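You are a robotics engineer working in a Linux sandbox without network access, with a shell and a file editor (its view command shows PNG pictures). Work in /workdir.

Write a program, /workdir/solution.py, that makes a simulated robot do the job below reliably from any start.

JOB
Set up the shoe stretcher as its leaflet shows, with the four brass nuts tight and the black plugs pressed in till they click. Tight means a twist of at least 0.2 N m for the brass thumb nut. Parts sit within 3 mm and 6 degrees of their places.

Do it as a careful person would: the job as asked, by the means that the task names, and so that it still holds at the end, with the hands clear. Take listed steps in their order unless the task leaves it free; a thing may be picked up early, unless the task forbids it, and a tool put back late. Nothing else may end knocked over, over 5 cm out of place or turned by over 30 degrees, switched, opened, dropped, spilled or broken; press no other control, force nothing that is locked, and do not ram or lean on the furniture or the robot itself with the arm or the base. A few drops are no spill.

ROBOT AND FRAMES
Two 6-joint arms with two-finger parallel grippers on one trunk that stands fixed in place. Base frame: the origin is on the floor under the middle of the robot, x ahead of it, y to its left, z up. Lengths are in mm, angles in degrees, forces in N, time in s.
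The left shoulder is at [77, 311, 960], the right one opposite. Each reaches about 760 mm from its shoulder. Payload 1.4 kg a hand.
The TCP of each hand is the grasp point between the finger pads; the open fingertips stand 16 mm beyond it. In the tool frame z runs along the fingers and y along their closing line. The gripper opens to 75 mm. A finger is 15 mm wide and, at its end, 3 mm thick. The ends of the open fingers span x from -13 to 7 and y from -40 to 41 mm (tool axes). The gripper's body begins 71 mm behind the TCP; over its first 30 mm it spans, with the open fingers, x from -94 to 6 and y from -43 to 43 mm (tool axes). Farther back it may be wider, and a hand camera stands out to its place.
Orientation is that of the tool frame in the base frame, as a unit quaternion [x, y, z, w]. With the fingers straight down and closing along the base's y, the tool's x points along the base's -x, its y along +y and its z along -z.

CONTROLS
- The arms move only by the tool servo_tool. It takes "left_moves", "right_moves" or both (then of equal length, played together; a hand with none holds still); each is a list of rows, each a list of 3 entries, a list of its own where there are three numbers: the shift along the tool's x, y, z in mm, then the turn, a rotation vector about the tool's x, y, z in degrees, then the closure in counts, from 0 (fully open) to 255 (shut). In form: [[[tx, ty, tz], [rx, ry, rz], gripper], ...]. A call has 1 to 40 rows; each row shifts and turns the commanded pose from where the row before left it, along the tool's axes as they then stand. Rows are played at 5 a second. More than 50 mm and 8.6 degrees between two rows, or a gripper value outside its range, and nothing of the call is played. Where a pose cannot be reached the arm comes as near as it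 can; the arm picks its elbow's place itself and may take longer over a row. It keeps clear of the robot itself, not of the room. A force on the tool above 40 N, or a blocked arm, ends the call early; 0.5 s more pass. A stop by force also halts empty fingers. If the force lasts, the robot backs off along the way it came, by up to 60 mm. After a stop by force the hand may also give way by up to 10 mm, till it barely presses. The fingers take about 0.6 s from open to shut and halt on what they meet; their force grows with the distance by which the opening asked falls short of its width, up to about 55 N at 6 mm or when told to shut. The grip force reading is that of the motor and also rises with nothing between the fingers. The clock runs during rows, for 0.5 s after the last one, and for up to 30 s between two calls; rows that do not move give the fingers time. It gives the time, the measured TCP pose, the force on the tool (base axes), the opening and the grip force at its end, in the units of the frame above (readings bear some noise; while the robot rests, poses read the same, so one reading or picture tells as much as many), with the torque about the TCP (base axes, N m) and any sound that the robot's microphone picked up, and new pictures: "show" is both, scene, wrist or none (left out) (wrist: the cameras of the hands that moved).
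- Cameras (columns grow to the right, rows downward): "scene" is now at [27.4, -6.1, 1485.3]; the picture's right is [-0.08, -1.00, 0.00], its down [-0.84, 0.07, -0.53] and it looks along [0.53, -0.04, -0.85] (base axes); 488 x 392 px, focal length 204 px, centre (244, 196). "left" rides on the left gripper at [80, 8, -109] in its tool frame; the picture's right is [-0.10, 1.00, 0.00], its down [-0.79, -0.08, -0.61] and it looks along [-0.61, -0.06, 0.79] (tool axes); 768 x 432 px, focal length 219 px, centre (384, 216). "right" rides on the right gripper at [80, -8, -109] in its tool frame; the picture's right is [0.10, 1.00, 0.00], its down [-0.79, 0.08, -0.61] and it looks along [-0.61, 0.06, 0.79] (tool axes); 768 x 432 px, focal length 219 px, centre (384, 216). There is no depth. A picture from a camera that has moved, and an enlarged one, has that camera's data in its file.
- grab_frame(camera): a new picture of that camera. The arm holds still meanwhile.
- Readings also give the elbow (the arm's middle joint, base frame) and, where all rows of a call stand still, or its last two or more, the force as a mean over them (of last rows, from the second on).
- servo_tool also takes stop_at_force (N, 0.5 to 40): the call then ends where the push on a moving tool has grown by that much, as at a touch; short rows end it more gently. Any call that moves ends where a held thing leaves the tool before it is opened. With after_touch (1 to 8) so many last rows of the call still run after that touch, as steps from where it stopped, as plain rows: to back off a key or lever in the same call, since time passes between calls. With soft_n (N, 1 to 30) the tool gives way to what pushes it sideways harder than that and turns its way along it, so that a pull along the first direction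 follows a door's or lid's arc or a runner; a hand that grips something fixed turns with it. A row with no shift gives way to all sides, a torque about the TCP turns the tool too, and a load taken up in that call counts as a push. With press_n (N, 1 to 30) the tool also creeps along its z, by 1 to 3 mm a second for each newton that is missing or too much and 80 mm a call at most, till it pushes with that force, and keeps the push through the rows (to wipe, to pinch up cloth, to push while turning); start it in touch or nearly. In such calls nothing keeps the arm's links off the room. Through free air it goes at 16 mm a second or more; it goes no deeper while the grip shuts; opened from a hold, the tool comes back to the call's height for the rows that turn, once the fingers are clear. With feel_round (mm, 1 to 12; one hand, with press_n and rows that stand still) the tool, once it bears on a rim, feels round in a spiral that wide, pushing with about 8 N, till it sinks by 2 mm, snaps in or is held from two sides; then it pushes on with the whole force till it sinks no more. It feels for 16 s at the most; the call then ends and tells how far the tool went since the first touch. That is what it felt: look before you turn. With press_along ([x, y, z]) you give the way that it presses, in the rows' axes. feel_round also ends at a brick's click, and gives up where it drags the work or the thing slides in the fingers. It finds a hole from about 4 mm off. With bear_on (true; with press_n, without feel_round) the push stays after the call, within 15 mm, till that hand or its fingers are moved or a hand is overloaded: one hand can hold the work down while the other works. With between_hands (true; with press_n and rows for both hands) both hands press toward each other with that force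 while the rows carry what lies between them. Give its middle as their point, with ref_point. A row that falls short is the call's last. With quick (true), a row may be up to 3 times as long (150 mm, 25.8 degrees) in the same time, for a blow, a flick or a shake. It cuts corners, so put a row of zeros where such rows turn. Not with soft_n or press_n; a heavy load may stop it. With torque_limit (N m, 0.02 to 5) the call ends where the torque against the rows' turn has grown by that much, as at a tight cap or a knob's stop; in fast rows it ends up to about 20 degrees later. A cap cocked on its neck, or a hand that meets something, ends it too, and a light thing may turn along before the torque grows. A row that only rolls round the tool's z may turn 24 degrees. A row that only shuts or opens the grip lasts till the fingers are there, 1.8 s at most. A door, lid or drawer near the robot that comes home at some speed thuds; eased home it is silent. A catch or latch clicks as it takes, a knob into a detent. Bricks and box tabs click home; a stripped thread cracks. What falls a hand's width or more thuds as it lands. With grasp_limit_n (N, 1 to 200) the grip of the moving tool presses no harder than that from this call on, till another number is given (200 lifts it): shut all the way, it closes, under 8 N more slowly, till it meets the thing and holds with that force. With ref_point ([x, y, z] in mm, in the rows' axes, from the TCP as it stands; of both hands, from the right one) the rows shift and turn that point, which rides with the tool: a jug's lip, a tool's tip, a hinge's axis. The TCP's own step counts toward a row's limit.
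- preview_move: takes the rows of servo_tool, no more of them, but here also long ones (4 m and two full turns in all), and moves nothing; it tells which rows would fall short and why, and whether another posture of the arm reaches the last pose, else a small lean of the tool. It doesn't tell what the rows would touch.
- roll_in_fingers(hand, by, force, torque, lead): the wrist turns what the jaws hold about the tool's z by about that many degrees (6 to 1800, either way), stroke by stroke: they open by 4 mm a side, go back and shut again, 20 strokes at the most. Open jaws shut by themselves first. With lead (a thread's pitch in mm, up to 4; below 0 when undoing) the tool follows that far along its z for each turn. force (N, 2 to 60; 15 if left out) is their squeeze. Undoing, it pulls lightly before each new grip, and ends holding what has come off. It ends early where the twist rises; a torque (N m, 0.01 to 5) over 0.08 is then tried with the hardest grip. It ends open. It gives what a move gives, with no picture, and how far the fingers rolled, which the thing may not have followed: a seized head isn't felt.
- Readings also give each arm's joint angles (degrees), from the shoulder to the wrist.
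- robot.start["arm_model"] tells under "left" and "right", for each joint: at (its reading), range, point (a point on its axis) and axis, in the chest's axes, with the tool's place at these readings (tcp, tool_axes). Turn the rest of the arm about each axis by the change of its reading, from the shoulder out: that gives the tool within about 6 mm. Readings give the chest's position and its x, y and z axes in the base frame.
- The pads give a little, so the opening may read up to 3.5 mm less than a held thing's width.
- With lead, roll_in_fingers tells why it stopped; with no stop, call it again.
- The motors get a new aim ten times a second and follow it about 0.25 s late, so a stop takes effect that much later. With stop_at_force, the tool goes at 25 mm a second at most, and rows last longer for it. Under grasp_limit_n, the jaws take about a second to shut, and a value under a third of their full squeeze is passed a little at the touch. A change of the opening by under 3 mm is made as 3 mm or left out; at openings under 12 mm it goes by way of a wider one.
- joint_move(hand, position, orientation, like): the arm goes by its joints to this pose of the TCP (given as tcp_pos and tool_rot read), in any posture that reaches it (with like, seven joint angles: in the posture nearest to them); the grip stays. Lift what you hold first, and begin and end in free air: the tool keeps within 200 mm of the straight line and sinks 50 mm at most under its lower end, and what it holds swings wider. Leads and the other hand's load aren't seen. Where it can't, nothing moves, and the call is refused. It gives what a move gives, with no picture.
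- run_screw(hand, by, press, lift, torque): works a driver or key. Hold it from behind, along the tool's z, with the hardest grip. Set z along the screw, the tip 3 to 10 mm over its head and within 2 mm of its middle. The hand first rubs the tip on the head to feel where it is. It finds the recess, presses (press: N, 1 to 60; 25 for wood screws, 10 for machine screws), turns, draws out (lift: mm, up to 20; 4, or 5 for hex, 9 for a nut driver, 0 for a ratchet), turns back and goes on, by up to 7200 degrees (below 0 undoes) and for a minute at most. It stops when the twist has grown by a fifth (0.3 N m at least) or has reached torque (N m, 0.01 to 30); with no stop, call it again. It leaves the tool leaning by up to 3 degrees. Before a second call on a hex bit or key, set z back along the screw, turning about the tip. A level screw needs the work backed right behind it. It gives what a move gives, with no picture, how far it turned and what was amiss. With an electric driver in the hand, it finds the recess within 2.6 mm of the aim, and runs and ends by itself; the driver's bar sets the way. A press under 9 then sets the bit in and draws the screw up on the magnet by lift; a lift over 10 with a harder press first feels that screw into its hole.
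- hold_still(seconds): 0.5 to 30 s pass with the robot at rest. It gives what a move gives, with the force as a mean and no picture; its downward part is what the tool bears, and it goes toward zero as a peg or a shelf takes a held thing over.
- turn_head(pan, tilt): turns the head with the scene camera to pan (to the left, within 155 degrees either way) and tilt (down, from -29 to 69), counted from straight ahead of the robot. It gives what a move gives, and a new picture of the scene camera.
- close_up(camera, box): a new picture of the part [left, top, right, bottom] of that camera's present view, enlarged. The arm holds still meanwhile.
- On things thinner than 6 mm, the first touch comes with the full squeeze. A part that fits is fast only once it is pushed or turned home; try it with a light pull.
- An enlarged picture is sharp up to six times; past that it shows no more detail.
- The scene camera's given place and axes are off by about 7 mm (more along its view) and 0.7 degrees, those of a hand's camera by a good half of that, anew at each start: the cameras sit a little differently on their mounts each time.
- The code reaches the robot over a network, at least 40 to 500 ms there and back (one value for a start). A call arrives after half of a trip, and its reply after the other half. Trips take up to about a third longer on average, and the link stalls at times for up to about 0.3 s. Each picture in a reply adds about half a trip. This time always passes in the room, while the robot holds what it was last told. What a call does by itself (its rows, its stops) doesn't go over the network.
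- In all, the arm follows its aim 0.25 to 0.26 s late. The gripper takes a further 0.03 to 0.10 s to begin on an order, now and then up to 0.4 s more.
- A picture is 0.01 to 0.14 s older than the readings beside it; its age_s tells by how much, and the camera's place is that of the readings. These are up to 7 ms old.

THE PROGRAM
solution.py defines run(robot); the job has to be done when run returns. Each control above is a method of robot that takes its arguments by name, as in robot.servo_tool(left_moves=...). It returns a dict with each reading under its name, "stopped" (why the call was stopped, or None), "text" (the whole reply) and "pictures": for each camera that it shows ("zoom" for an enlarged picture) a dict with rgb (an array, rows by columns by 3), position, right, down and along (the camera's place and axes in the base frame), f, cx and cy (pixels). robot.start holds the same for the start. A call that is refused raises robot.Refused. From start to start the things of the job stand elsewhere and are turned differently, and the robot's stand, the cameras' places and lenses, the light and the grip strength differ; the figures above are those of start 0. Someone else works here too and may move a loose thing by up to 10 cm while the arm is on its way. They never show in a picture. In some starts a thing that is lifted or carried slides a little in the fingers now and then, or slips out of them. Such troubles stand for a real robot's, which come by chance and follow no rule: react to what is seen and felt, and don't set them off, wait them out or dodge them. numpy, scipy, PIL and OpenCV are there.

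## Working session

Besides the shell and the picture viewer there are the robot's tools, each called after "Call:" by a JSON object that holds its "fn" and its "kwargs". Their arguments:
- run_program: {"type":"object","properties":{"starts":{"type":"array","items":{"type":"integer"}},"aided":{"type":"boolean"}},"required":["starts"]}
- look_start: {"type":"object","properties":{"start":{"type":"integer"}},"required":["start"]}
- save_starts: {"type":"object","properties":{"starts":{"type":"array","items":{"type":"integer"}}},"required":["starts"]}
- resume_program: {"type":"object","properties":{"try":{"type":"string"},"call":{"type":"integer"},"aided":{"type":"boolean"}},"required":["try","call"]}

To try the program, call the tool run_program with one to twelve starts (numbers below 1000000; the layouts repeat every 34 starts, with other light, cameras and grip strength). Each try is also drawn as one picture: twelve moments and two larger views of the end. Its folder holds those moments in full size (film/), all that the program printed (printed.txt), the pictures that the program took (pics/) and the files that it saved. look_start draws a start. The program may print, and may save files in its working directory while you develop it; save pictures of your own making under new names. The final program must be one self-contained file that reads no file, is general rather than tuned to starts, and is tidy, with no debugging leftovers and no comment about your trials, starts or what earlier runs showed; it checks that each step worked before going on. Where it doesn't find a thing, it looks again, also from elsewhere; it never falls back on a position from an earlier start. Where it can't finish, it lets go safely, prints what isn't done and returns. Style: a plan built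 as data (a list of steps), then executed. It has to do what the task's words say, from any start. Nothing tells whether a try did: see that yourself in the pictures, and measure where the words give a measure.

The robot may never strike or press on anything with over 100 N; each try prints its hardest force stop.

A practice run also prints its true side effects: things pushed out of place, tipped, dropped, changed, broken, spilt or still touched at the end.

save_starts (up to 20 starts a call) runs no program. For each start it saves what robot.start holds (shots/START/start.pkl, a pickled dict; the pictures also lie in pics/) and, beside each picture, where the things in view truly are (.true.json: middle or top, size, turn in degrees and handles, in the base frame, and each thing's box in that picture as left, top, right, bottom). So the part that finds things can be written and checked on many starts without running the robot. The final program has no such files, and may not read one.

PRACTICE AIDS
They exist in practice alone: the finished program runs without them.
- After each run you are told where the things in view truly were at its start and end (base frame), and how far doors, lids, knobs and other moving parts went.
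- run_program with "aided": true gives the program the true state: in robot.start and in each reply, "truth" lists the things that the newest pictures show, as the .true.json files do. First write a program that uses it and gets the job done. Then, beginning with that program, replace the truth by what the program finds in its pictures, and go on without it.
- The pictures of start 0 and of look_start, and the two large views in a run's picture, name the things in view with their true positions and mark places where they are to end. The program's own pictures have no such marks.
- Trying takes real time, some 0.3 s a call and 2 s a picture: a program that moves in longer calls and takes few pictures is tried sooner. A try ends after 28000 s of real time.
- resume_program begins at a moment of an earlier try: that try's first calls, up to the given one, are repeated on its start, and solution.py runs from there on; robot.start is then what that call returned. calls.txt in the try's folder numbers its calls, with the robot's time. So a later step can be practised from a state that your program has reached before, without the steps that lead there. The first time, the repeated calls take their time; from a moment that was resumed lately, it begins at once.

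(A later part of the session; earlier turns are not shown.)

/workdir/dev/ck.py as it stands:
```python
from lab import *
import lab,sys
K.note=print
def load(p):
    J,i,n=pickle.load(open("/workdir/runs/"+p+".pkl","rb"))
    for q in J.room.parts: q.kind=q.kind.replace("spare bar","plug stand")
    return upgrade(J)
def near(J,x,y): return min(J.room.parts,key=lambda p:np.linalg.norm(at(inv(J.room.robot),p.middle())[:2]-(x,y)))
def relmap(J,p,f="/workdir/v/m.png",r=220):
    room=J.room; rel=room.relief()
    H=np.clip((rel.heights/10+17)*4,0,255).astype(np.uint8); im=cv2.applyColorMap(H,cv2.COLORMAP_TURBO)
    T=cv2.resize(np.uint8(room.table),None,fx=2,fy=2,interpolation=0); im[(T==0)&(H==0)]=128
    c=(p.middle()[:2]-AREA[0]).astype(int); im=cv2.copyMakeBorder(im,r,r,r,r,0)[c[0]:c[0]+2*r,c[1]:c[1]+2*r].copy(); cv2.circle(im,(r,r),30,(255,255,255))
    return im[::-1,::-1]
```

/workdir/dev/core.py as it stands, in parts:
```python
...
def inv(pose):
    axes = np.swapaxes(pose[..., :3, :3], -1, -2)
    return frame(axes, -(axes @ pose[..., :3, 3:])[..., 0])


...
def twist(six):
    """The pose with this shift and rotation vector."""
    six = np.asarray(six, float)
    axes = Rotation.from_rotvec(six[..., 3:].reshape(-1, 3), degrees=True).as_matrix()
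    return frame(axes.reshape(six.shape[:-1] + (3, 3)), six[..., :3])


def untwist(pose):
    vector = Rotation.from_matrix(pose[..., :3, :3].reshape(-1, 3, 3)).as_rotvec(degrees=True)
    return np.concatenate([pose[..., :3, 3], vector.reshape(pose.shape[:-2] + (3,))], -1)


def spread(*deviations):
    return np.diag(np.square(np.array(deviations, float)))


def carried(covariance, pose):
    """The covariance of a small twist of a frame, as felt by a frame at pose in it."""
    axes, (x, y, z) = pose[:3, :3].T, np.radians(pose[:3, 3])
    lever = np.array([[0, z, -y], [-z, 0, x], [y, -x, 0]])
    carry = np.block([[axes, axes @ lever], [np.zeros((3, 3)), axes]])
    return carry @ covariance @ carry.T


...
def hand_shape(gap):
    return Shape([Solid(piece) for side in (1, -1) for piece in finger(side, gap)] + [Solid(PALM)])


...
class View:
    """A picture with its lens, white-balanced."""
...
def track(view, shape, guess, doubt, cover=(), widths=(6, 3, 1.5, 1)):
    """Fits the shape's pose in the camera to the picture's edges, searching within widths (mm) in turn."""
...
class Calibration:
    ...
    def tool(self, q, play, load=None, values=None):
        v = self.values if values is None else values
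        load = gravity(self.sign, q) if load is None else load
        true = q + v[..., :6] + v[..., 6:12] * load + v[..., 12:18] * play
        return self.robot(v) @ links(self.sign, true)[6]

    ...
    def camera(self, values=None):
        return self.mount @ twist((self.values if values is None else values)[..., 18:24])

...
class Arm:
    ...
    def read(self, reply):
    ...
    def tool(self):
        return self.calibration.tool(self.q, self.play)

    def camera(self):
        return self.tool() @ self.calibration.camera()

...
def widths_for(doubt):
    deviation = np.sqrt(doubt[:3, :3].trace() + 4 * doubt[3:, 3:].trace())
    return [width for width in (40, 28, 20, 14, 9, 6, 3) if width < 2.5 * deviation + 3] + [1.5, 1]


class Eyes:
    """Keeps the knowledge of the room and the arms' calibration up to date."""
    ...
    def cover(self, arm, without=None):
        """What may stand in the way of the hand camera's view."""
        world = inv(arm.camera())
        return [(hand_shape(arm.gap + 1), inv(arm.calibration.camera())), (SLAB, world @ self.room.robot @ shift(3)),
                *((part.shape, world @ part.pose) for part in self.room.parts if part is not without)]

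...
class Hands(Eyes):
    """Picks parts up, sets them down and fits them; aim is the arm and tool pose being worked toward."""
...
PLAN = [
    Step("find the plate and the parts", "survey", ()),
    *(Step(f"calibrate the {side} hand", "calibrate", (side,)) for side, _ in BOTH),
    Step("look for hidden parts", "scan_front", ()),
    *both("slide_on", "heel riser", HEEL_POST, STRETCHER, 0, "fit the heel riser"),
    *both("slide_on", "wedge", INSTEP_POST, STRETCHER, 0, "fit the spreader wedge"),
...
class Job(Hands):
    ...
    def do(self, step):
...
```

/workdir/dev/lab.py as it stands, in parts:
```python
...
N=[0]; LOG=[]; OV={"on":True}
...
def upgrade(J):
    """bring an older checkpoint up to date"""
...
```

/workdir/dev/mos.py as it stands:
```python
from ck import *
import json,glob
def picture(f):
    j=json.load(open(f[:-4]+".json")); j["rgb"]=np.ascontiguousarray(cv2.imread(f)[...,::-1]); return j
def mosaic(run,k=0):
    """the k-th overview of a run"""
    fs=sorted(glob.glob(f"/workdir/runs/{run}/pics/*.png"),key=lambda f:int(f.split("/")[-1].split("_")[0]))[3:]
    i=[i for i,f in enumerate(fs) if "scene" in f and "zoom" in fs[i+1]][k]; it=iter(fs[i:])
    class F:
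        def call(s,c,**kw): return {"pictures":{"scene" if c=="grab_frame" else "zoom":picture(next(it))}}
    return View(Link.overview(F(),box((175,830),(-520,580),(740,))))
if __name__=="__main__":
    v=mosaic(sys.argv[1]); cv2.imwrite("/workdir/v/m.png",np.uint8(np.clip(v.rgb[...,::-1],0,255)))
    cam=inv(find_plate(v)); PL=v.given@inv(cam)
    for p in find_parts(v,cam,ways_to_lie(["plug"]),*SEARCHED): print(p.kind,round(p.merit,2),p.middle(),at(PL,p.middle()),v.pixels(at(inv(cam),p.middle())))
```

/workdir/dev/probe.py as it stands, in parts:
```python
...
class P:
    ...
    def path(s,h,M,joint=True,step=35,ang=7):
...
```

```bash
cd /workdir/dev; cat > replay.py <<'EOF'
"""offline replay of a step from its checkpoint, with the logged replies"""
from mos import *
import lab,os
class Diverged(BaseException): pass
class Fake:
    class Refused(Exception): pass
    def __init__(s,run,n,tol=1.): s.run,s.n,s.tol=run,n,tol; s.L=LOGS.get(run) or LOGS.clear() or LOGS.setdefault(run,{l["n"]:l for l in pickle.load(open(f"/workdir/runs/{run}/log.pkl","rb"))})
    def __getattr__(s,c):
        def f(**kw):
            s.n+=1; l=s.L.get(s.n)
            if l is None or l["call"]!=c: raise Diverged(f"{s.n} {c}")
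            for k in kw:
                if k.endswith("moves"):
                    if k not in l["kw"]: raise Diverged(f"{s.n} arm")
                    a,b=(functools.reduce(np.matmul,[twist(r[0]+r[1]) for r in x[k]]) for x in (kw,l["kw"]))
                    if np.abs(untwist(inv(a)@b)).max()>s.tol: raise Diverged(f"{s.n} rows")
            r={k:v for k,v in l.items() if k not in("n","call","kw","cmd","q")}
            r["pictures"]={os.path.basename(p)[:-4].split("_")[1]:picture(p) for p in glob.glob(f"/workdir/runs/{s.run}/pics/{s.n:03d}_*.png")}
            return r
        return f
import functools
LOGS={}
def step(run,i,tol=1.):
    J,_,n=pickle.load(open(f"/workdir/runs/{run}/ck/s{i-1}.pkl","rb")); upgrade(J); J.__class__=Job
    lab.N[0]=n; lab.LOG.clear(); J.link.robot=Fake(run,n,tol); lab.OV["on"]=False
    try: J.do(PLAN[i]); return J,True
    except Diverged as e: return J,str(e)
EOF
cat > t32.py <<'EOF'
from replay import *
K.note=lab.note=lambda *a:None
os.makedirs("/workdir/held",exist_ok=True)
orig=Eyes.see_held
def see_held(s,arm,part,grasp):
    cl=s.close_look; got={}
    def look(*a): got["v"]=cl(*a); return got["v"]
    s.close_look=look; r=orig(s,arm,part,grasp); del s.close_look
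    v=copy.copy(got["v"]); v.rgb=None
    pickle.dump(dict(run=RUN,n=lab.N[0],kind=part.kind,view=v,grasp=grasp,mount=arm.calibration.camera(),cover=s.cover(arm,part),gap=arm.gap,result=r,tool=arm.tool()),open(f"/workdir/held/{RUN}_{lab.N[0]:04d}.pkl","wb"))
    return r
Eyes.see_held=see_held
def stop(*a): raise Diverged("ok")
Hands.work_down=stop
for RUN in sys.argv[1:]:
    out=[]
    for i in (21,22,25,27,29,31)+((4,5,6,7,8,11,12,18,23) if RUN>"060" else ()):
        if os.path.exists(f"/workdir/runs/{RUN}/ck/s{i-1}.pkl"):
            try: out.append((i,step(RUN,i)[1]))
            except Exception as e: out.append((i,repr(e)))
    print(RUN,[o for o in out if o[1] not in("ok",True)],flush=True)
EOF
R=$(cd ../runs; ls -d 055_* 056_* 057_* 060_* | grep -v "055_start1$\|056_start25\|057_start3[13]"); A=$(echo $R | tr ' ' '\n' | sed -n '1~2p'); B=$(echo $R | tr ' ' '\n' | sed -n '2~2p'); python3 t32.py $A > /tmp/a.txt 2>&1 & python3 t32.py $B > /tmp/b.txt 2>&1; wait; grep -h "^0" /tmp/a.txt /tmp/b.txt; ls ../held | wc -l
```

```text
055_start13 [(21, '542 rows'), (22, "KeyError('zoom')"), (25, "KeyError('zoom')"), (27, "KeyError('zoom')"), (29, "KeyError('zoom')"), (31, "KeyError('zoom')")]
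055_start17 [(21, "KeyError('zoom')"), (22, "KeyError('zoom')"), (25, "KeyError('zoom')"), (27, '838 rows'), (29, "KeyError('zoom')"), (31, '1004 rows')]
055_start19 [(21, "KeyError('zoom')"), (22, '609 rows'), (25, "KeyError('zoom')"), (27, '788 rows'), (29, "KeyError('zoom')"), (31, "KeyError('zoom')")]
055_start7 [(21, "KeyError('zoom')"), (22, "KeyError('zoom')"), (25, '792 rows'), (27, "KeyError('zoom')"), (29, "KeyError('zoom')"), (31, "KeyError('zoom')")]
056_start21 [(21, "KeyError('zoom')"), (22, "KeyError('zoom')"), (25, "KeyError('zoom')"), (27, '734 rows'), (29, "KeyError('zoom')"), (31, "KeyError('zoom')")]
056_start23 [(21, "KeyError('zoom')"), (22, '522 rows'), (25, "KeyError('zoom')"), (27, "KeyError('zoom')"), (29, "KeyError('zoom')"), (31, "KeyError('zoom')")]
056_start26 [(21, "KeyError('zoom')"), (22, "KeyError('zoom')"), (25, "KeyError('zoom')"), (27, '763 rows'), (29, "KeyError('zoom')"), (31, "KeyError('zoom')")]
057_start28 [(21, "KeyError('zoom')"), (22, '467 rows'), (25, "KeyError('zoom')"), (27, "KeyError('zoom')"), (29, "KeyError('zoom')"), (31, "KeyError('zoom')")]
057_start30 [(21, "KeyError('zoom')"), (22, "KeyError('zoom')"), (25, '681 rows'), (27, "KeyError('zoom')"), (29, "KeyError('zoom')"), (31, "KeyError('zoom')")]
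060_start1 [(4, "KeyError('zoom')"), (5, "KeyError('zoom')"), (6, "KeyError('zoom')"), (7, '118 rows'), (8, "KeyError('zoom')"), (11, "KeyError('zoom')"), (12, "KeyError('zoom')"), (18, "KeyError('zoom')")]
060_start27 [(21, "KeyError('zoom')"), (22, "KeyError('zoom')"), (25, "KeyError('zoom')"), (27, "KeyError('zoom')"), (29, "KeyError('zoom')"), (31, '871 rows'), (4, "KeyError('zoom')"), (5, '118 rows'), (6, "KeyError('zoom')"), (7, "KeyError('zoom')"), (8, "KeyError('zoom')"), (11, "KeyError('zoom')"), (12, "KeyError('zoom')"), (18, "KeyError('zoom')"), (23, "KeyError('zoom')")]
060_start31 [(21, "KeyError('zoom')"), (22, '518 rows'), (25, "KeyError('zoom')"), (27, "KeyError('zoom')"), (29, '765 rows'), (31, '843 rows'), (4, "KeyError('zoom')"), (5, "KeyError('zoom')"), (6, "KeyError('zoom')"), (7, "KeyError('zoom')"), (8, "KeyError('zoom')"), (11, '290 rows'), (12, "KeyError('zoom')"), (18, "KeyError('zoom')"), (23, '564 rows')]
060_start47 [(21, "KeyError('zoom')"), (22, "KeyError('zoom')"), (25, "KeyError('zoom')"), (27, "KeyError('zoom')"), (29, "KeyError('zoom')"), (31, "KeyError('zoom')"), (4, "KeyError('zoom')"), (5, "KeyError('zoom')"), (6, "KeyError('zoom')"), (7, "KeyError('zoom')"), (8, "KeyError('zoom')"), (11, "KeyError('zoom')"), (12, "KeyError('zoom')"), (18, "KeyError('zoom')"), (23, "KeyError('zoom')")]
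055_start14 [(21, "KeyError('zoom')"), (22, "KeyError('zoom')"), (25, "KeyError('zoom')"), (27, "KeyError('zoom')"), (29, "KeyError('zoom')"), (31, "KeyError('zoom')")]
055_start18 [(21, "KeyError('zoom')"), (22, '459 rows'), (25, "KeyError('zoom')"), (27, "KeyError('zoom')"), (29, "KeyError('zoom')"), (31, "KeyError('zoom')")]
055_start3 [(21, "KeyError('zoom')"), (22, "KeyError('zoom')"), (25, "KeyError('zoom')"), (27, "KeyError('zoom')"), (29, "KeyError('zoom')"), (31, "KeyError('zoom')")]
056_start20 [(21, '427 rows'), (22, "KeyError('zoom')"), (25, "KeyError('zoom')"), (27, "KeyError('zoom')"), (29, "KeyError('zoom')"), (31, "KeyError('zoom')")]
056_start22 [(21, "KeyError('zoom')"), (22, "KeyError('zoom')"), (25, "KeyError('zoom')"), (27, "KeyError('zoom')"), (29, "KeyError('zoom')"), (31, "KeyError('zoom')")]
056_start24 [(21, "KeyError('zoom')"), (22, "KeyError('zoom')"), (25, "KeyError('zoom')"), (27, "KeyError('zoom')"), (29, "KeyError('zoom')"), (31, "KeyError('zoom')")]
056_start27 []
057_start29 [(21, "KeyError('zoom')"), (22, "KeyError('zoom')"), (25, "KeyError('zoom')"), (27, "KeyError('zoom')"), (29, "KeyError('zoom')"), (31, "KeyError('zoom')")]
057_start32 [(21, "KeyError('zoom')"), (22, "KeyError('zoom')"), (25, "KeyError('zoom')"), (27, "KeyError('zoom')"), (29, "KeyError('zoom')"), (31, '906 rows')]
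060_start25 [(21, "KeyError('zoom')"), (22, '574 rows'), (25, "KeyError('zoom')"), (27, "KeyError('zoom')"), (29, "KeyError('zoom')"), (31, '910 rows'), (4, "KeyError('zoom')"), (5, "KeyError('zoom')"), (6, "KeyError('zoom')"), (7, "KeyError('zoom')"), (8, "KeyError('zoom')"), (11, '262 rows'), (12, "KeyError('zoom')"), (18, "KeyError('zoom')"), (23, "KeyError('zoom')")]
060_start3 [(21, "KeyError('zoom')"), (22, "KeyError('zoom')"), (25, "KeyError('zoom')"), (27, "KeyError('zoom')"), (29, "KeyError('zoom')"), (31, "KeyError('zoom')"), (4, "KeyError('zoom')"), (5, "KeyError('zoom')"), (6, "KeyError('zoom')"), (7, "KeyError('zoom')"), (8, "KeyError('zoom')"), (11, "KeyError('zoom')"), (12, "KeyError('zoom')"), (18, '444 rows'), (23, "KeyError('zoom')")]
060_start33 [(21, "KeyError('zoom')"), (22, "KeyError('zoom')"), (25, "KeyError('zoom')"), (27, "KeyError('zoom')"), (29, "KeyError('zoom')"), (31, '824 rows'), (4, "KeyError('zoom')"), (5, '77 rows'), (6, "KeyError('zoom')"), (7, '138 rows'), (8, "KeyError('zoom')"), (11, "KeyError('zoom')"), (12, "KeyError('zoom')"), (18, "KeyError('zoom')"), (23, "KeyError('zoom')")]
060_start59 [(21, "KeyError('zoom')"), (22, "KeyError('zoom')"), (25, "KeyError('zoom')"), (27, "KeyError('zoom')"), (29, "KeyError('zoom')"), (31, "KeyError('zoom')"), (4, "KeyError('zoom')"), (5, "KeyError('zoom')"), (6, "KeyError('zoom')"), (7, '135 rows'), (8, "KeyError('zoom')"), (11, "KeyError('zoom')"), (12, "KeyError('zoom')"), (18, "KeyError('zoom')"), (23, "KeyError('zoom')")]
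0
```

```bash
cd /workdir/dev; sed -i 's/{s.n:03d}_\*.png/{s.n+1:03d}_*.png/' replay.py; R=$(cd ../runs; ls -d 055_* 056_* 057_* 060_* | grep -v "055_start1$\|056_start25\|057_start3[13]"); A=$(echo $R | tr ' ' '\n' | sed -n '1~2p'); B=$(echo $R | tr ' ' '\n' | sed -n '2~2p'); python3 t32.py $A > /tmp/a.txt 2>&1 & python3 t32.py $B > /tmp/b.txt 2>&1; wait; grep -h "^0" /tmp/a.txt /tmp/b.txt | cut -c1-150; ls ../held | wc -l
```

```text
055_start13 [(21, "KeyError('zoom')"), (22, "KeyError('zoom')"), (25, "KeyError('zoom')"), (27, "KeyError('zoom')"), (29, "KeyError('zoom')"), (31, "K
055_start17 [(21, '585 rows'), (22, "KeyError('zoom')"), (25, "KeyError('zoom')"), (27, "KeyError('zoom')"), (29, "KeyError('zoom')"), (31, "KeyError(
055_start19 [(21, "KeyError('zoom')"), (22, "KeyError('zoom')"), (25, "KeyError('zoom')"), (27, "KeyError('zoom')"), (29, "KeyError('zoom')"), (31, '9
055_start7 [(21, "KeyError('zoom')"), (22, "KeyError('zoom')"), (25, "KeyError('zoom')"), (27, "KeyError('zoom')"), (29, "KeyError('zoom')"), (31, "Ke
056_start21 [(21, "KeyError('zoom')"), (22, "KeyError('zoom')"), (25, "KeyError('zoom')"), (27, "KeyError('zoom')"), (29, "KeyError('zoom')"), (31, "K
056_start23 [(21, "KeyError('zoom')"), (22, '522 rows'), (25, "KeyError('zoom')"), (27, '696 rows'), (29, "KeyError('zoom')"), (31, "KeyError('zoom')"
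056_start26 [(21, "KeyError('zoom')"), (22, "KeyError('zoom')"), (25, '685 rows'), (27, "KeyError('zoom')"), (29, "KeyError('zoom')"), (31, "KeyError(
057_start28 [(21, "KeyError('zoom')"), (22, "KeyError('zoom')"), (25, "KeyError('zoom')"), (27, "KeyError('zoom')"), (29, "KeyError('zoom')"), (31, "K
057_start30 [(21, "KeyError('zoom')"), (22, "KeyError('zoom')"), (25, '681 rows'), (27, "KeyError('zoom')"), (29, "KeyError('zoom')"), (31, "KeyError(
060_start1 [(4, "KeyError('zoom')"), (5, "KeyError('zoom')"), (6, "KeyError('zoom')"), (7, "KeyError('zoom')"), (8, "KeyError('zoom')"), (11, "KeyErro
060_start27 [(21, "KeyError('zoom')"), (22, '551 rows'), (25, "KeyError('zoom')"), (27, "KeyError('zoom')"), (29, "KeyError('zoom')"), (31, "KeyError(
060_start31 [(21, "KeyError('zoom')"), (22, "KeyError('zoom')"), (25, "KeyError('zoom')"), (27, "KeyError('zoom')"), (29, "KeyError('zoom')"), (31, "K
060_start47 [(21, "KeyError('zoom')"), (22, "KeyError('zoom')"), (25, "KeyError('zoom')"), (27, "KeyError('zoom')"), (29, "KeyError('zoom')"), (31, "K
055_start14 [(21, "KeyError('zoom')"), (22, "KeyError('zoom')"), (25, "KeyError('zoom')"), (27, "KeyError('zoom')"), (29, '775 rows'), (31, "KeyError(
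055_start18 [(21, "KeyError('zoom')"), (22, "KeyError('zoom')"), (25, "KeyError('zoom')"), (27, "KeyError('zoom')"), (29, '684 rows'), (31, "KeyError(
055_start3 [(21, "KeyError('zoom')"), (22, '569 rows'), (25, "KeyError('zoom')"), (27, "KeyError('zoom')"), (29, "KeyError('zoom')"), (31, '931 rows')
056_start20 [(21, "KeyError('zoom')"), (22, "KeyError('zoom')"), (25, '561 rows'), (27, "KeyError('zoom')"), (29, '717 rows'), (31, '793 rows')]
056_start22 [(21, "KeyError('zoom')"), (22, '554 rows'), (25, "KeyError('zoom')"), (27, "KeyError('zoom')"), (29, "KeyError('zoom')"), (31, "KeyError(
056_start24 [(21, "KeyError('zoom')"), (22, "KeyError('zoom')"), (25, "KeyError('zoom')"), (27, "KeyError('zoom')"), (29, "KeyError('zoom')"), (31, '1
056_start27 []
057_start29 [(21, "KeyError('zoom')"), (22, "KeyError('zoom')"), (25, "KeyError('zoom')"), (27, "KeyError('zoom')"), (29, "KeyError('zoom')"), (31, "K
057_start32 [(21, "KeyError('zoom')"), (22, "KeyError('zoom')"), (25, "KeyError('zoom')"), (27, "KeyError('zoom')"), (29, "KeyError('zoom')"), (31, "K
060_start25 [(21, "KeyError('zoom')"), (22, "KeyError('zoom')"), (25, "KeyError('zoom')"), (27, "KeyError('zoom')"), (29, "KeyError('zoom')"), (31, "K
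060_start3 [(21, "KeyError('zoom')"), (22, "KeyError('zoom')"), (25, "KeyError('zoom')"), (27, "KeyError('zoom')"), (29, "KeyError('zoom')"), (31, '86
060_start33 [(21, "KeyError('zoom')"), (22, "KeyError('zoom')"), (25, "KeyError('zoom')"), (27, "KeyError('zoom')"), (29, "KeyError('zoom')"), (31, "K
060_start59 [(21, "KeyError('zoom')"), (22, "KeyError('zoom')"), (25, "KeyError('zoom')"), (27, '819 rows'), (29, "KeyError('zoom')"), (31, '1007 rows
0
```

```bash
cd /workdir; ls runs/060_start33/pics | grep png | sort -n | sed -n '1,8p;16,30p' | tr '\n' ' '; echo; ls runs/060_start33/pics | grep png | sort -n | tail -3; python3 - <<'EOF'
import pickle
L=pickle.load(open("/workdir/runs/060_start33/log.pkl","rb"))
print([(l["n"],l["call"]) for l in L if l["call"] in("grab_frame","close_up","turn_head")][:28])
print([(l["n"],l["call"]) for l in L if l["call"] in("grab_frame","close_up","turn_head")][-3:])
EOF
```

```text
000_left.png 000_right.png 000_scene.png 004_scene.png 005_scene.png 006_zoom.png 007_zoom.png 008_zoom.png 016_zoom.png 017_zoom.png 022_left.png 024_left.png 027_left.png 029_left.png 032_left.png 034_left.png 037_left.png 039_left.png 045_right.png 048_right.png 050_right.png 053_right.png 056_right.png 
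1358_zoom.png
1360_zoom.png
1361_zoom.png
[(3, 'turn_head'), (4, 'grab_frame'), (5, 'close_up'), (6, 'close_up'), (7, 'close_up'), (8, 'close_up'), (9, 'close_up'), (10, 'close_up'), (11, 'close_up'), (12, 'close_up'), (13, 'close_up'), (14, 'close_up'), (15, 'close_up'), (16, 'close_up'), (19, 'grab_frame'), (21, 'grab_frame'), (23, 'grab_frame'), (25, 'grab_frame'), (27, 'grab_frame'), (29, 'grab_frame'), (31, 'grab_frame'), (33, 'grab_frame'), (37, 'grab_frame'), (39, 'grab_frame'), (41, 'grab_frame'), (43, 'grab_frame'), (45, 'grab_frame'), (47, 'grab_frame')]
[(1293, 'close_up'), (1295, 'close_up'), (1296, 'close_up')]
```

```bash
cd /workdir/dev; python3 - <<'EOF'
s=open("replay.py").read()
s=s.replace('''for p in glob.glob(f"/workdir/runs/{s.run}/pics/{s.n+1:03d}_*.png")}''','''for p in [pics(s.run).get(s.n)] if p}''')
s=s.replace("import functools\n",'''import functools
@functools.cache
def pics(run):
    fs=sorted(glob.glob(f"/workdir/runs/{run}/pics/*.png"),key=lambda f:int(f.split("/")[-1].split("_")[0]))[3:]
    ns=[l["n"] for l in pickle.load(open(f"/workdir/runs/{run}/log.pkl","rb")) if l["call"] in("grab_frame","close_up","turn_head")]
    assert len(ns)==len(fs); return dict(zip(ns,fs))
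''')
open("replay.py","w").write(s)
EOF
python3 t32.py 060_start33 | cut -c1-300; ls ../held | wc -l
```

```text
060_start33 [(21, 'AttributeError("Can\'t get local object \'block.<locals>.top\'")'), (22, 'AttributeError("Can\'t get local object \'block.<locals>.top\'")'), (25, 'AttributeError("Can\'t get local object \'block.<locals>.top\'")'), (27, 'AttributeError("Can\'t get local object \'block.<locals>.to
15
```

```bash
cd /workdir/dev; rm ../held/*; sed -i 's/cover=s.cover(arm,part),/cover=[([k for k,x in SHAPES.items() if x is sh] or ["slab"])+[po] for sh,po in s.cover(arm,part)[1:]],/' t32.py; python3 t32.py 060_start33 | cut -c1-300; R=$(cd ../runs; ls -d 055_* 056_* 057_* 060_* | grep -v "055_start1$\|056_start25\|057_start3[13]\|060_start33"); A=$(echo $R | tr ' ' '\n' | sed -n '1~2p'); B=$(echo $R | tr ' ' '\n' | sed -n '2~2p'); python3 t32.py $A > /tmp/a.txt 2>&1 & python3 t32.py $B > /tmp/b.txt 2>&1; wait; grep -h "^0" /tmp/a.txt /tmp/b.txt | cut -c1-120; ls ../held | wc -l
```

```text
060_start33 []
055_start13 []
055_start17 []
055_start19 []
055_start7 []
056_start21 []
056_start23 [(22, '522 rows')]
056_start26 []
057_start28 []
057_start30 []
060_start1 []
060_start27 []
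060_start31 []
060_start59 []
055_start14 []
055_start18 []
055_start3 []
056_start20 []
056_start22 []
056_start24 []
056_start27 []
057_start29 []
057_start32 []
060_start25 []
060_start3 []
060_start47 []
497
```

```bash
cd /workdir/dev; cat > t33.py <<'EOF'
from replay import *
lab.OV["on"]=False
def case(f):
    c=pickle.load(open(f,"rb")); v=c["view"]; c["view"]=View(picture(pics(c["run"])[c["n"]]),v.white)
    c["full"]=[(hand_shape(c["gap"]+1),inv(c["mount"]))]+[(SLAB if k=="slab" else SHAPES[k],p) for k,p in c["cover"]]
    return c
def fits(c,grasp=None,full=True):
    g=c["grasp"] if grasp is None else grasp; out=[]
    for dev,w in (((1.5,.7,1.5,1.5,2.5,2),(2.5,1.5,1,1)),((1.5,.7,1.5,1.5,2.5,2),None),((6,1,6,3,12,6),None)):
        d=carried(spread(*dev),inv(g)); f=K.track(c["view"],SHAPES[c["kind"]],inv(g@c["mount"]),d,c["full"][:99 if full else 1],w or widths_for(d/9))
        out.append((f.share,f.holes,f.length/SHAPES[c["kind"]].radius,untwist(inv(g)@inv(c["mount"]@f.pose))))
    return out
if __name__=="__main__":
    R={}
    for f in sorted(glob.glob("/workdir/held/*.pkl"))[int(sys.argv[1])::2]:
        c=case(f); R[f.split("/")[-1][:-4]]=(c["kind"],fits(c))
    pickle.dump(R,open(f"/tmp/h{sys.argv[1]}.pkl","wb"))
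EOF
python3 t33.py 0 & python3 t33.py 1; wait; cat > t34.py <<'EOF'
import pickle,numpy as np
np.set_printoptions(precision=1,suppress=True,linewidth=200)
R=pickle.load(open("/tmp/h0.pkl","rb"))|pickle.load(open("/tmp/h1.pkl","rb"))
for k,(kind,F) in sorted(R.items(),key=lambda x:(x[1][0][-5:],x[0])):
    d=max(np.linalg.norm((a[3]-b[3])[:3]) for a in F for b in F)
    if d>2 or max(f[0] for f in F)<.6 or min(f[2] for f in F)<1.5: print(k.replace("start",""),kind[-6:],*["| %.2f %.1f %s"%(f[0],f[2],f[3][[0,2,4]]) for f in F])
EOF
python3 t34.py
```

```text
055_13_0550  block | 0.64 2.3 [-0.3 -2.8 -1.8] | 0.79 2.9 [-1.  -2.3 -5.4] | 0.83 3.0 [ 0.5 -4.8 -4.8]
055_13_0553  block | 0.77 2.7 [ 0.5 -0.8  1.3] | 0.62 2.3 [ 0.5 -0.2  3.4] | 0.71 2.6 [-0.6  2.4  3.4]
055_19_0616  block | 0.74 3.1 [-0.   0.2 -0.4] | 0.72 3.0 [ 0.2 -0.1 -0.4] | 0.63 2.7 [ 1.1 -2.7 -2.7]
056_24_0752  block | 0.67 2.8 [-0.5 -1.  -1. ] | 0.64 2.7 [-0.5 -1.  -1. ] | 0.79 3.3 [-0.3 -3.2 -3.7]
057_29_0539  block | 0.89 3.7 [ 1.2 -0.3 -0.2] | 0.88 3.6 [ 1.2 -0.3 -0.2] | 0.64 2.6 [ 2.1 -3.3 -5.1]
057_29_0604  block | 0.70 2.4 [ 1.1 -2.3 -4.5] | 0.68 2.4 [ 1.2 -2.4 -4.9] | 0.83 2.9 [ 5.2 -8.3 -4.2]
060_25_0579  block | 0.51 2.0 [ 0.3  0.  -0.2] | 0.57 2.2 [ 0.9 -2.2 -2.8] | 0.63 2.4 [ 2.6 -5.4 -2.5]
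060_25_0582  block | 0.54 2.1 [-0.3  0.7  0.3] | 0.53 2.0 [-0.3  0.7  0.4] | 0.61 2.4 [-2.5  4.7 -1.4]
060_27_0558  block | 0.46 1.8 [ 0.  -0.3 -0.5] | 0.52 2.0 [ 0.  -1.2 -1.7] | 0.53 2.1 [ 0.1 -1.4 -1.7]
060_33_0532  block | 0.16 0.8 [ 0.3 -1.3 -1.9] | 0.14 0.7 [-1.3 -0.4 -2.5] | 1.00 5.8 [  0.7 -16.8  -1.2]
060_47_0868  block | 0.59 2.1 [ 0.3 -2.1 -2.2] | 0.61 2.2 [ 0.3 -2.1 -2.1] | 0.82 2.9 [ 1.5 -4.7 -5.7]
060_47_0871  block | 0.72 2.6 [ 0.2 -0.4  0. ] | 0.62 2.3 [-0.2  0.9  4. ] | 0.65 2.4 [-1.6  5.   4.9]
060_59_0676  block | 0.50 2.1 [-0.7 -0.8  0.7] | 0.58 2.4 [-0.7 -2.4 -3. ] | 0.76 3.0 [ 1.6 -7.1 -5. ]
060_59_0679  block | 0.56 2.2 [-0.3  0.3 -0.4] | 0.55 2.2 [-0.2  0.1 -0.3] | 0.67 2.7 [-2.4  5.5  1.3]
055_13_0906 nut | 1.00 6.0 [ 1.4 -1.8 -0.1] | 1.00 6.2 [ 1.  -1.7  1.3] | 1.00 6.2 [ 2.1 -3.5  1.7]
055_13_0999 nut | 0.26 1.3 [-0.3  0.2  1.4] | 0.25 1.3 [-0.3  0.2  1.5] | 1.00 5.2 [4.6 2.2 0.4]
055_17_0933 nut | 0.26 1.4 [-1.9 -1.   0.6] | 1.00 5.0 [2.3 1.4 0.2] | 1.00 5.1 [2.1 1.7 0.1]
055_3_0753 nut | 0.00 0.0 [ 0.  0. -0.] | 0.00 0.0 [ 0.  0. -0.] | 0.00 0.0 [ 0.  0. -0.]
055_3_0937 nut | 0.95 4.6 [ 0.4 -1.1 -2.3] | 0.96 4.7 [ 0.4 -1.  -2.3] | 0.78 4.1 [-3.9  0.3  5.4]
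055_3_0940 nut | 0.97 4.7 [ 0.3 -0.7 -0.6] | 0.97 4.7 [ 0.3 -0.7 -0.6] | 1.00 4.8 [ 2.3 -4.   0.2]
055_7_1041 nut | 1.00 6.0 [ 1.6 -0.5  0.2] | 1.00 6.0 [ 1.7 -0.6  0.2] | 1.00 6.2 [ 1.9 -8.1 15.6]
055_7_1044 nut | 1.00 6.0 [ 0.2 -0.3 -0.1] | 1.00 6.0 [ 0.2 -0.3 -0.1] | 0.98 5.9 [ 1.  -2.2  2.1]
056_21_0742 nut | 1.00 6.1 [ 1.7 -0.6  0.1] | 1.00 6.1 [ 1.7 -0.7  0.1] | 1.00 6.2 [ 2.6 -2.6  2.1]
056_21_0745 nut | 0.99 6.0 [-0.1  0.2  0.1] | 1.00 6.2 [-0.   0.1  0.1] | 0.96 5.9 [ 1.1 -3.   4.8]
056_21_0899 nut | 0.98 6.1 [-0.4  0.5  0.2] | 0.98 6.3 [-0.4  0.4  0.4] | 0.99 6.3 [-0.2 -3.2  7.1]
056_22_0937 nut | 1.00 6.0 [ 0.4 -0.2 -0.3] | 0.99 6.0 [ 0.5 -0.2 -0.4] | 1.00 6.0 [ 2.3 -3.9  3.9]
056_22_0941 nut | 0.96 5.9 [ 0.1 -0.6  2.4] | 0.96 5.9 [ 0.2 -0.9  3. ] | 0.96 5.9 [ 0.8 -4.9 10.4]
056_23_0702 nut | 0.25 1.3 [-1.  -0.1  2.3] | 0.25 1.3 [-1.  -0.1  2.3] | 1.00 5.1 [4.3 2.7 0.5]
056_24_1124 nut | 0.99 5.7 [ 0.7  1.7 -0.3] | 0.97 5.6 [ 0.7  1.7 -0.3] | 0.96 5.6 [-0.5  3.7 -1.1]
056_24_1127 nut | 0.97 5.5 [-0.4  0.8 -0.2] | 0.97 5.5 [-0.5  0.8 -0.1] | 0.80 4.1 [-2.2  3.  14.9]
056_26_0774 nut | 0.97 5.8 [ 0.  -0.   0.6] | 0.97 5.9 [ 0.  -0.1  0.6] | 1.00 6.3 [ 1.5 -6.2 10.8]
057_28_0563 nut | 0.58 3.0 [ 0.4  0.2 -0.2] | 0.56 2.9 [ 0.3  0.3 -0.3] | 0.68 4.1 [  7.8  -1.6 -16.5]
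057_28_0576 nut | 0.68 4.1 [ 0.3 -0.3 -0. ] | 0.68 4.2 [ 0.3 -0.4 -0. ] | 0.60 2.9 [  5.    1.3 -15.3]
057_28_0589 nut | 0.68 4.2 [ 0.3 -0.4 -0. ] | 0.69 4.2 [ 0.3 -0.2 -0.4] | 0.58 2.8 [  5.3   0.8 -14.5]
057_28_0602 nut | 0.64 3.9 [ 0.1 -0.2  0.1] | 0.65 4.0 [ 0.1 -0.2  0.4] | 0.56 2.7 [  5.    1.3 -14.7]
057_28_0615 nut | 0.71 4.4 [ 0.2 -0.3 -0. ] | 0.72 4.4 [ 0.2 -0.3  0.1] | 0.57 2.7 [  5.3   0.9 -14.3]
057_28_0628 nut | 0.65 4.1 [ 0.1 -0.2  0.2] | 0.65 4.0 [ 0.2 -0.4  0.1] | 0.57 2.7 [  5.2   1.4 -15. ]
057_29_0976 nut | 0.95 4.7 [ 0.7 -0.6 -1.7] | 0.89 4.5 [ 0.7 -0.6 -1.8] | 0.87 4.3 [ 3.9 -5.8 -2.4]
057_29_0979 nut | 0.99 4.9 [ 0.1 -0.3  0.1] | 0.90 4.4 [ 0.6 -0.9 -1.8] | 0.88 4.3 [ 3.  -5.3 -0.7]
057_32_0767 nut | 1.00 6.1 [ 0.5 -0.5 -0.3] | 1.00 6.1 [ 0.4 -0.4 -0.4] | 0.98 6.3 [ 0.4 -8.6 18.6]
060_27_0803 nut | 0.09 0.5 [-1.  -0.8 -1.2] | 1.00 5.7 [3.5 2.2 0.9] | 0.97 5.6 [3.6 2.3 0.6]
060_27_0881 nut | 0.99 6.0 [ 0.2 -0.3  0. ] | 0.99 6.0 [ 0.2 -0.3  0. ] | 0.99 6.2 [ 1.  -2.7  4.2]
060_31_0693 nut | 1.00 6.0 [-0.3 -0.6  0.2] | 1.00 6.0 [-0.3 -0.5 -0.1] | 1.00 6.1 [ 0.5 -3.1  4.7]
060_31_0696 nut | 0.99 5.9 [-0.3  0.4 -0.1] | 1.00 6.1 [-0.2  0.3 -0.1] | 1.00 6.1 [ 1. -3.  5.]
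060_31_0774 nut | 1.00 6.2 [ 0.7 -1.8  3.4] | 1.00 6.1 [ 0.6 -1.3  2.2] | 1.00 6.2 [ 0.8 -3.3  7. ]
060_31_0850 nut | 0.76 0.9 [0.2 0.2 0.7] | 0.76 0.9 [0.2 0.2 0.7] | 0.76 0.9 [-0.8  0.1  3.8]
060_33_0830 nut | 0.95 4.5 [-0.2  0.5  0.2] | 0.57 2.9 [-2.1 -0.9  1.5] | 0.64 3.5 [-0.7 -3.6 -1.8]
060_33_0833 nut | 0.65 3.5 [ 0.1 -0.1 -0. ] | 0.64 3.5 [ 0.1 -0.1  0. ] | 0.87 4.7 [ 8.1 -7.2 -4.6]
060_3_0777 nut | 0.00 0.0 [ 0. -0. -0.] | 0.00 0.0 [ 0. -0. -0.] | 0.00 0.0 [ 0. -0. -0.]
060_3_0870 nut | 0.93 4.7 [-1.3 -0.4  0.5] | 0.92 4.6 [-0.5 -1.5 -2.3] | 0.78 4.3 [-4.5 -0.8  5. ]
060_3_0873 nut | 0.97 4.8 [ 0.3 -0.6 -1.3] | 0.98 4.8 [ 0.4 -0.7 -1.3] | 0.98 4.8 [ 3.  -5.  -0.2]
060_25_0290 plug | 0.57 1.7 [-0.   0.1  0.1] | 0.57 1.7 [-0.   0.1  0.1] | 0.58 1.6 [-0.3  0.3  1. ]
060_25_0500 plug | 0.80 3.1 [-1.2  0.4 -0.4] | 0.90 3.3 [-1.3  0.5 -0.4] | 0.86 3.5 [-3.5  3.8  1.7]
060_27_0484 plug | 0.00 0.0 [-0.1 -0.  -0. ] | 1.00 3.6 [-4.4 -1.2 -2.5] | 1.00 3.6 [-5.7  0.1 -1.1]
060_47_0787 plug | 0.82 3.5 [0.8 0.6 0.1] | 0.82 3.6 [0.8 0.6 0.1] | 0.91 4.0 [-0.7  4.1 -3.8]
060_59_0263 plug | 0.59 1.8 [0.4 0.3 0.4] | 0.59 1.8 [0.4 0.3 0.4] | 0.51 1.4 [ 0.5 -0.1  1. ]
060_1_0153 wedge | 0.13 0.4 [ 0.2 -0.2  0.3] | 0.35 0.9 [3.  1.1 2.5] | 0.49 1.3 [ 5.5 -7.9  6.8]
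060_27_0163 wedge | 0.25 1.4 [ 0.3 -0.1  2.5] | 0.48 2.5 [2.1 0.5 1. ] | 0.48 2.5 [ 2.7 -0.1  0.4]
060_33_0143 wedge | 0.50 2.8 [-0.  -0.5  0.9] | 0.50 2.8 [-0.  -0.5  0.9] | 0.50 2.8 [ 0.  -0.6  1. ]
060_3_0144 wedge | 0.57 3.1 [ 0.7 -0.2  0.6] | 0.57 3.1 [ 0.7 -0.2  0.6] | 0.55 3.1 [ 0.8 -0.2  0.4]
060_3_0171 wedge | 0.00 0.0 [ 0. -0. -0.] | 0.00 0.0 [ 0. -0. -0.] | 0.00 0.0 [ 0. -0. -0.]
```

```bash
cd /workdir; ls; wc -l src/*
```

```text
build.py
dev
held
mont.py
old
pics
release.py
runs
shots
solution.py
src
start0
v
   171 src/a_geometry.py
   129 src/b_shapes.py
   146 src/c_vision.py
   327 src/d_arm.py
   247 src/e_search.py
   216 src/f_room.py
   384 src/g_plans.py
   255 src/h_job.py
   479 src/i_hands.py
    89 src/z_plan.py
  2443 total
```

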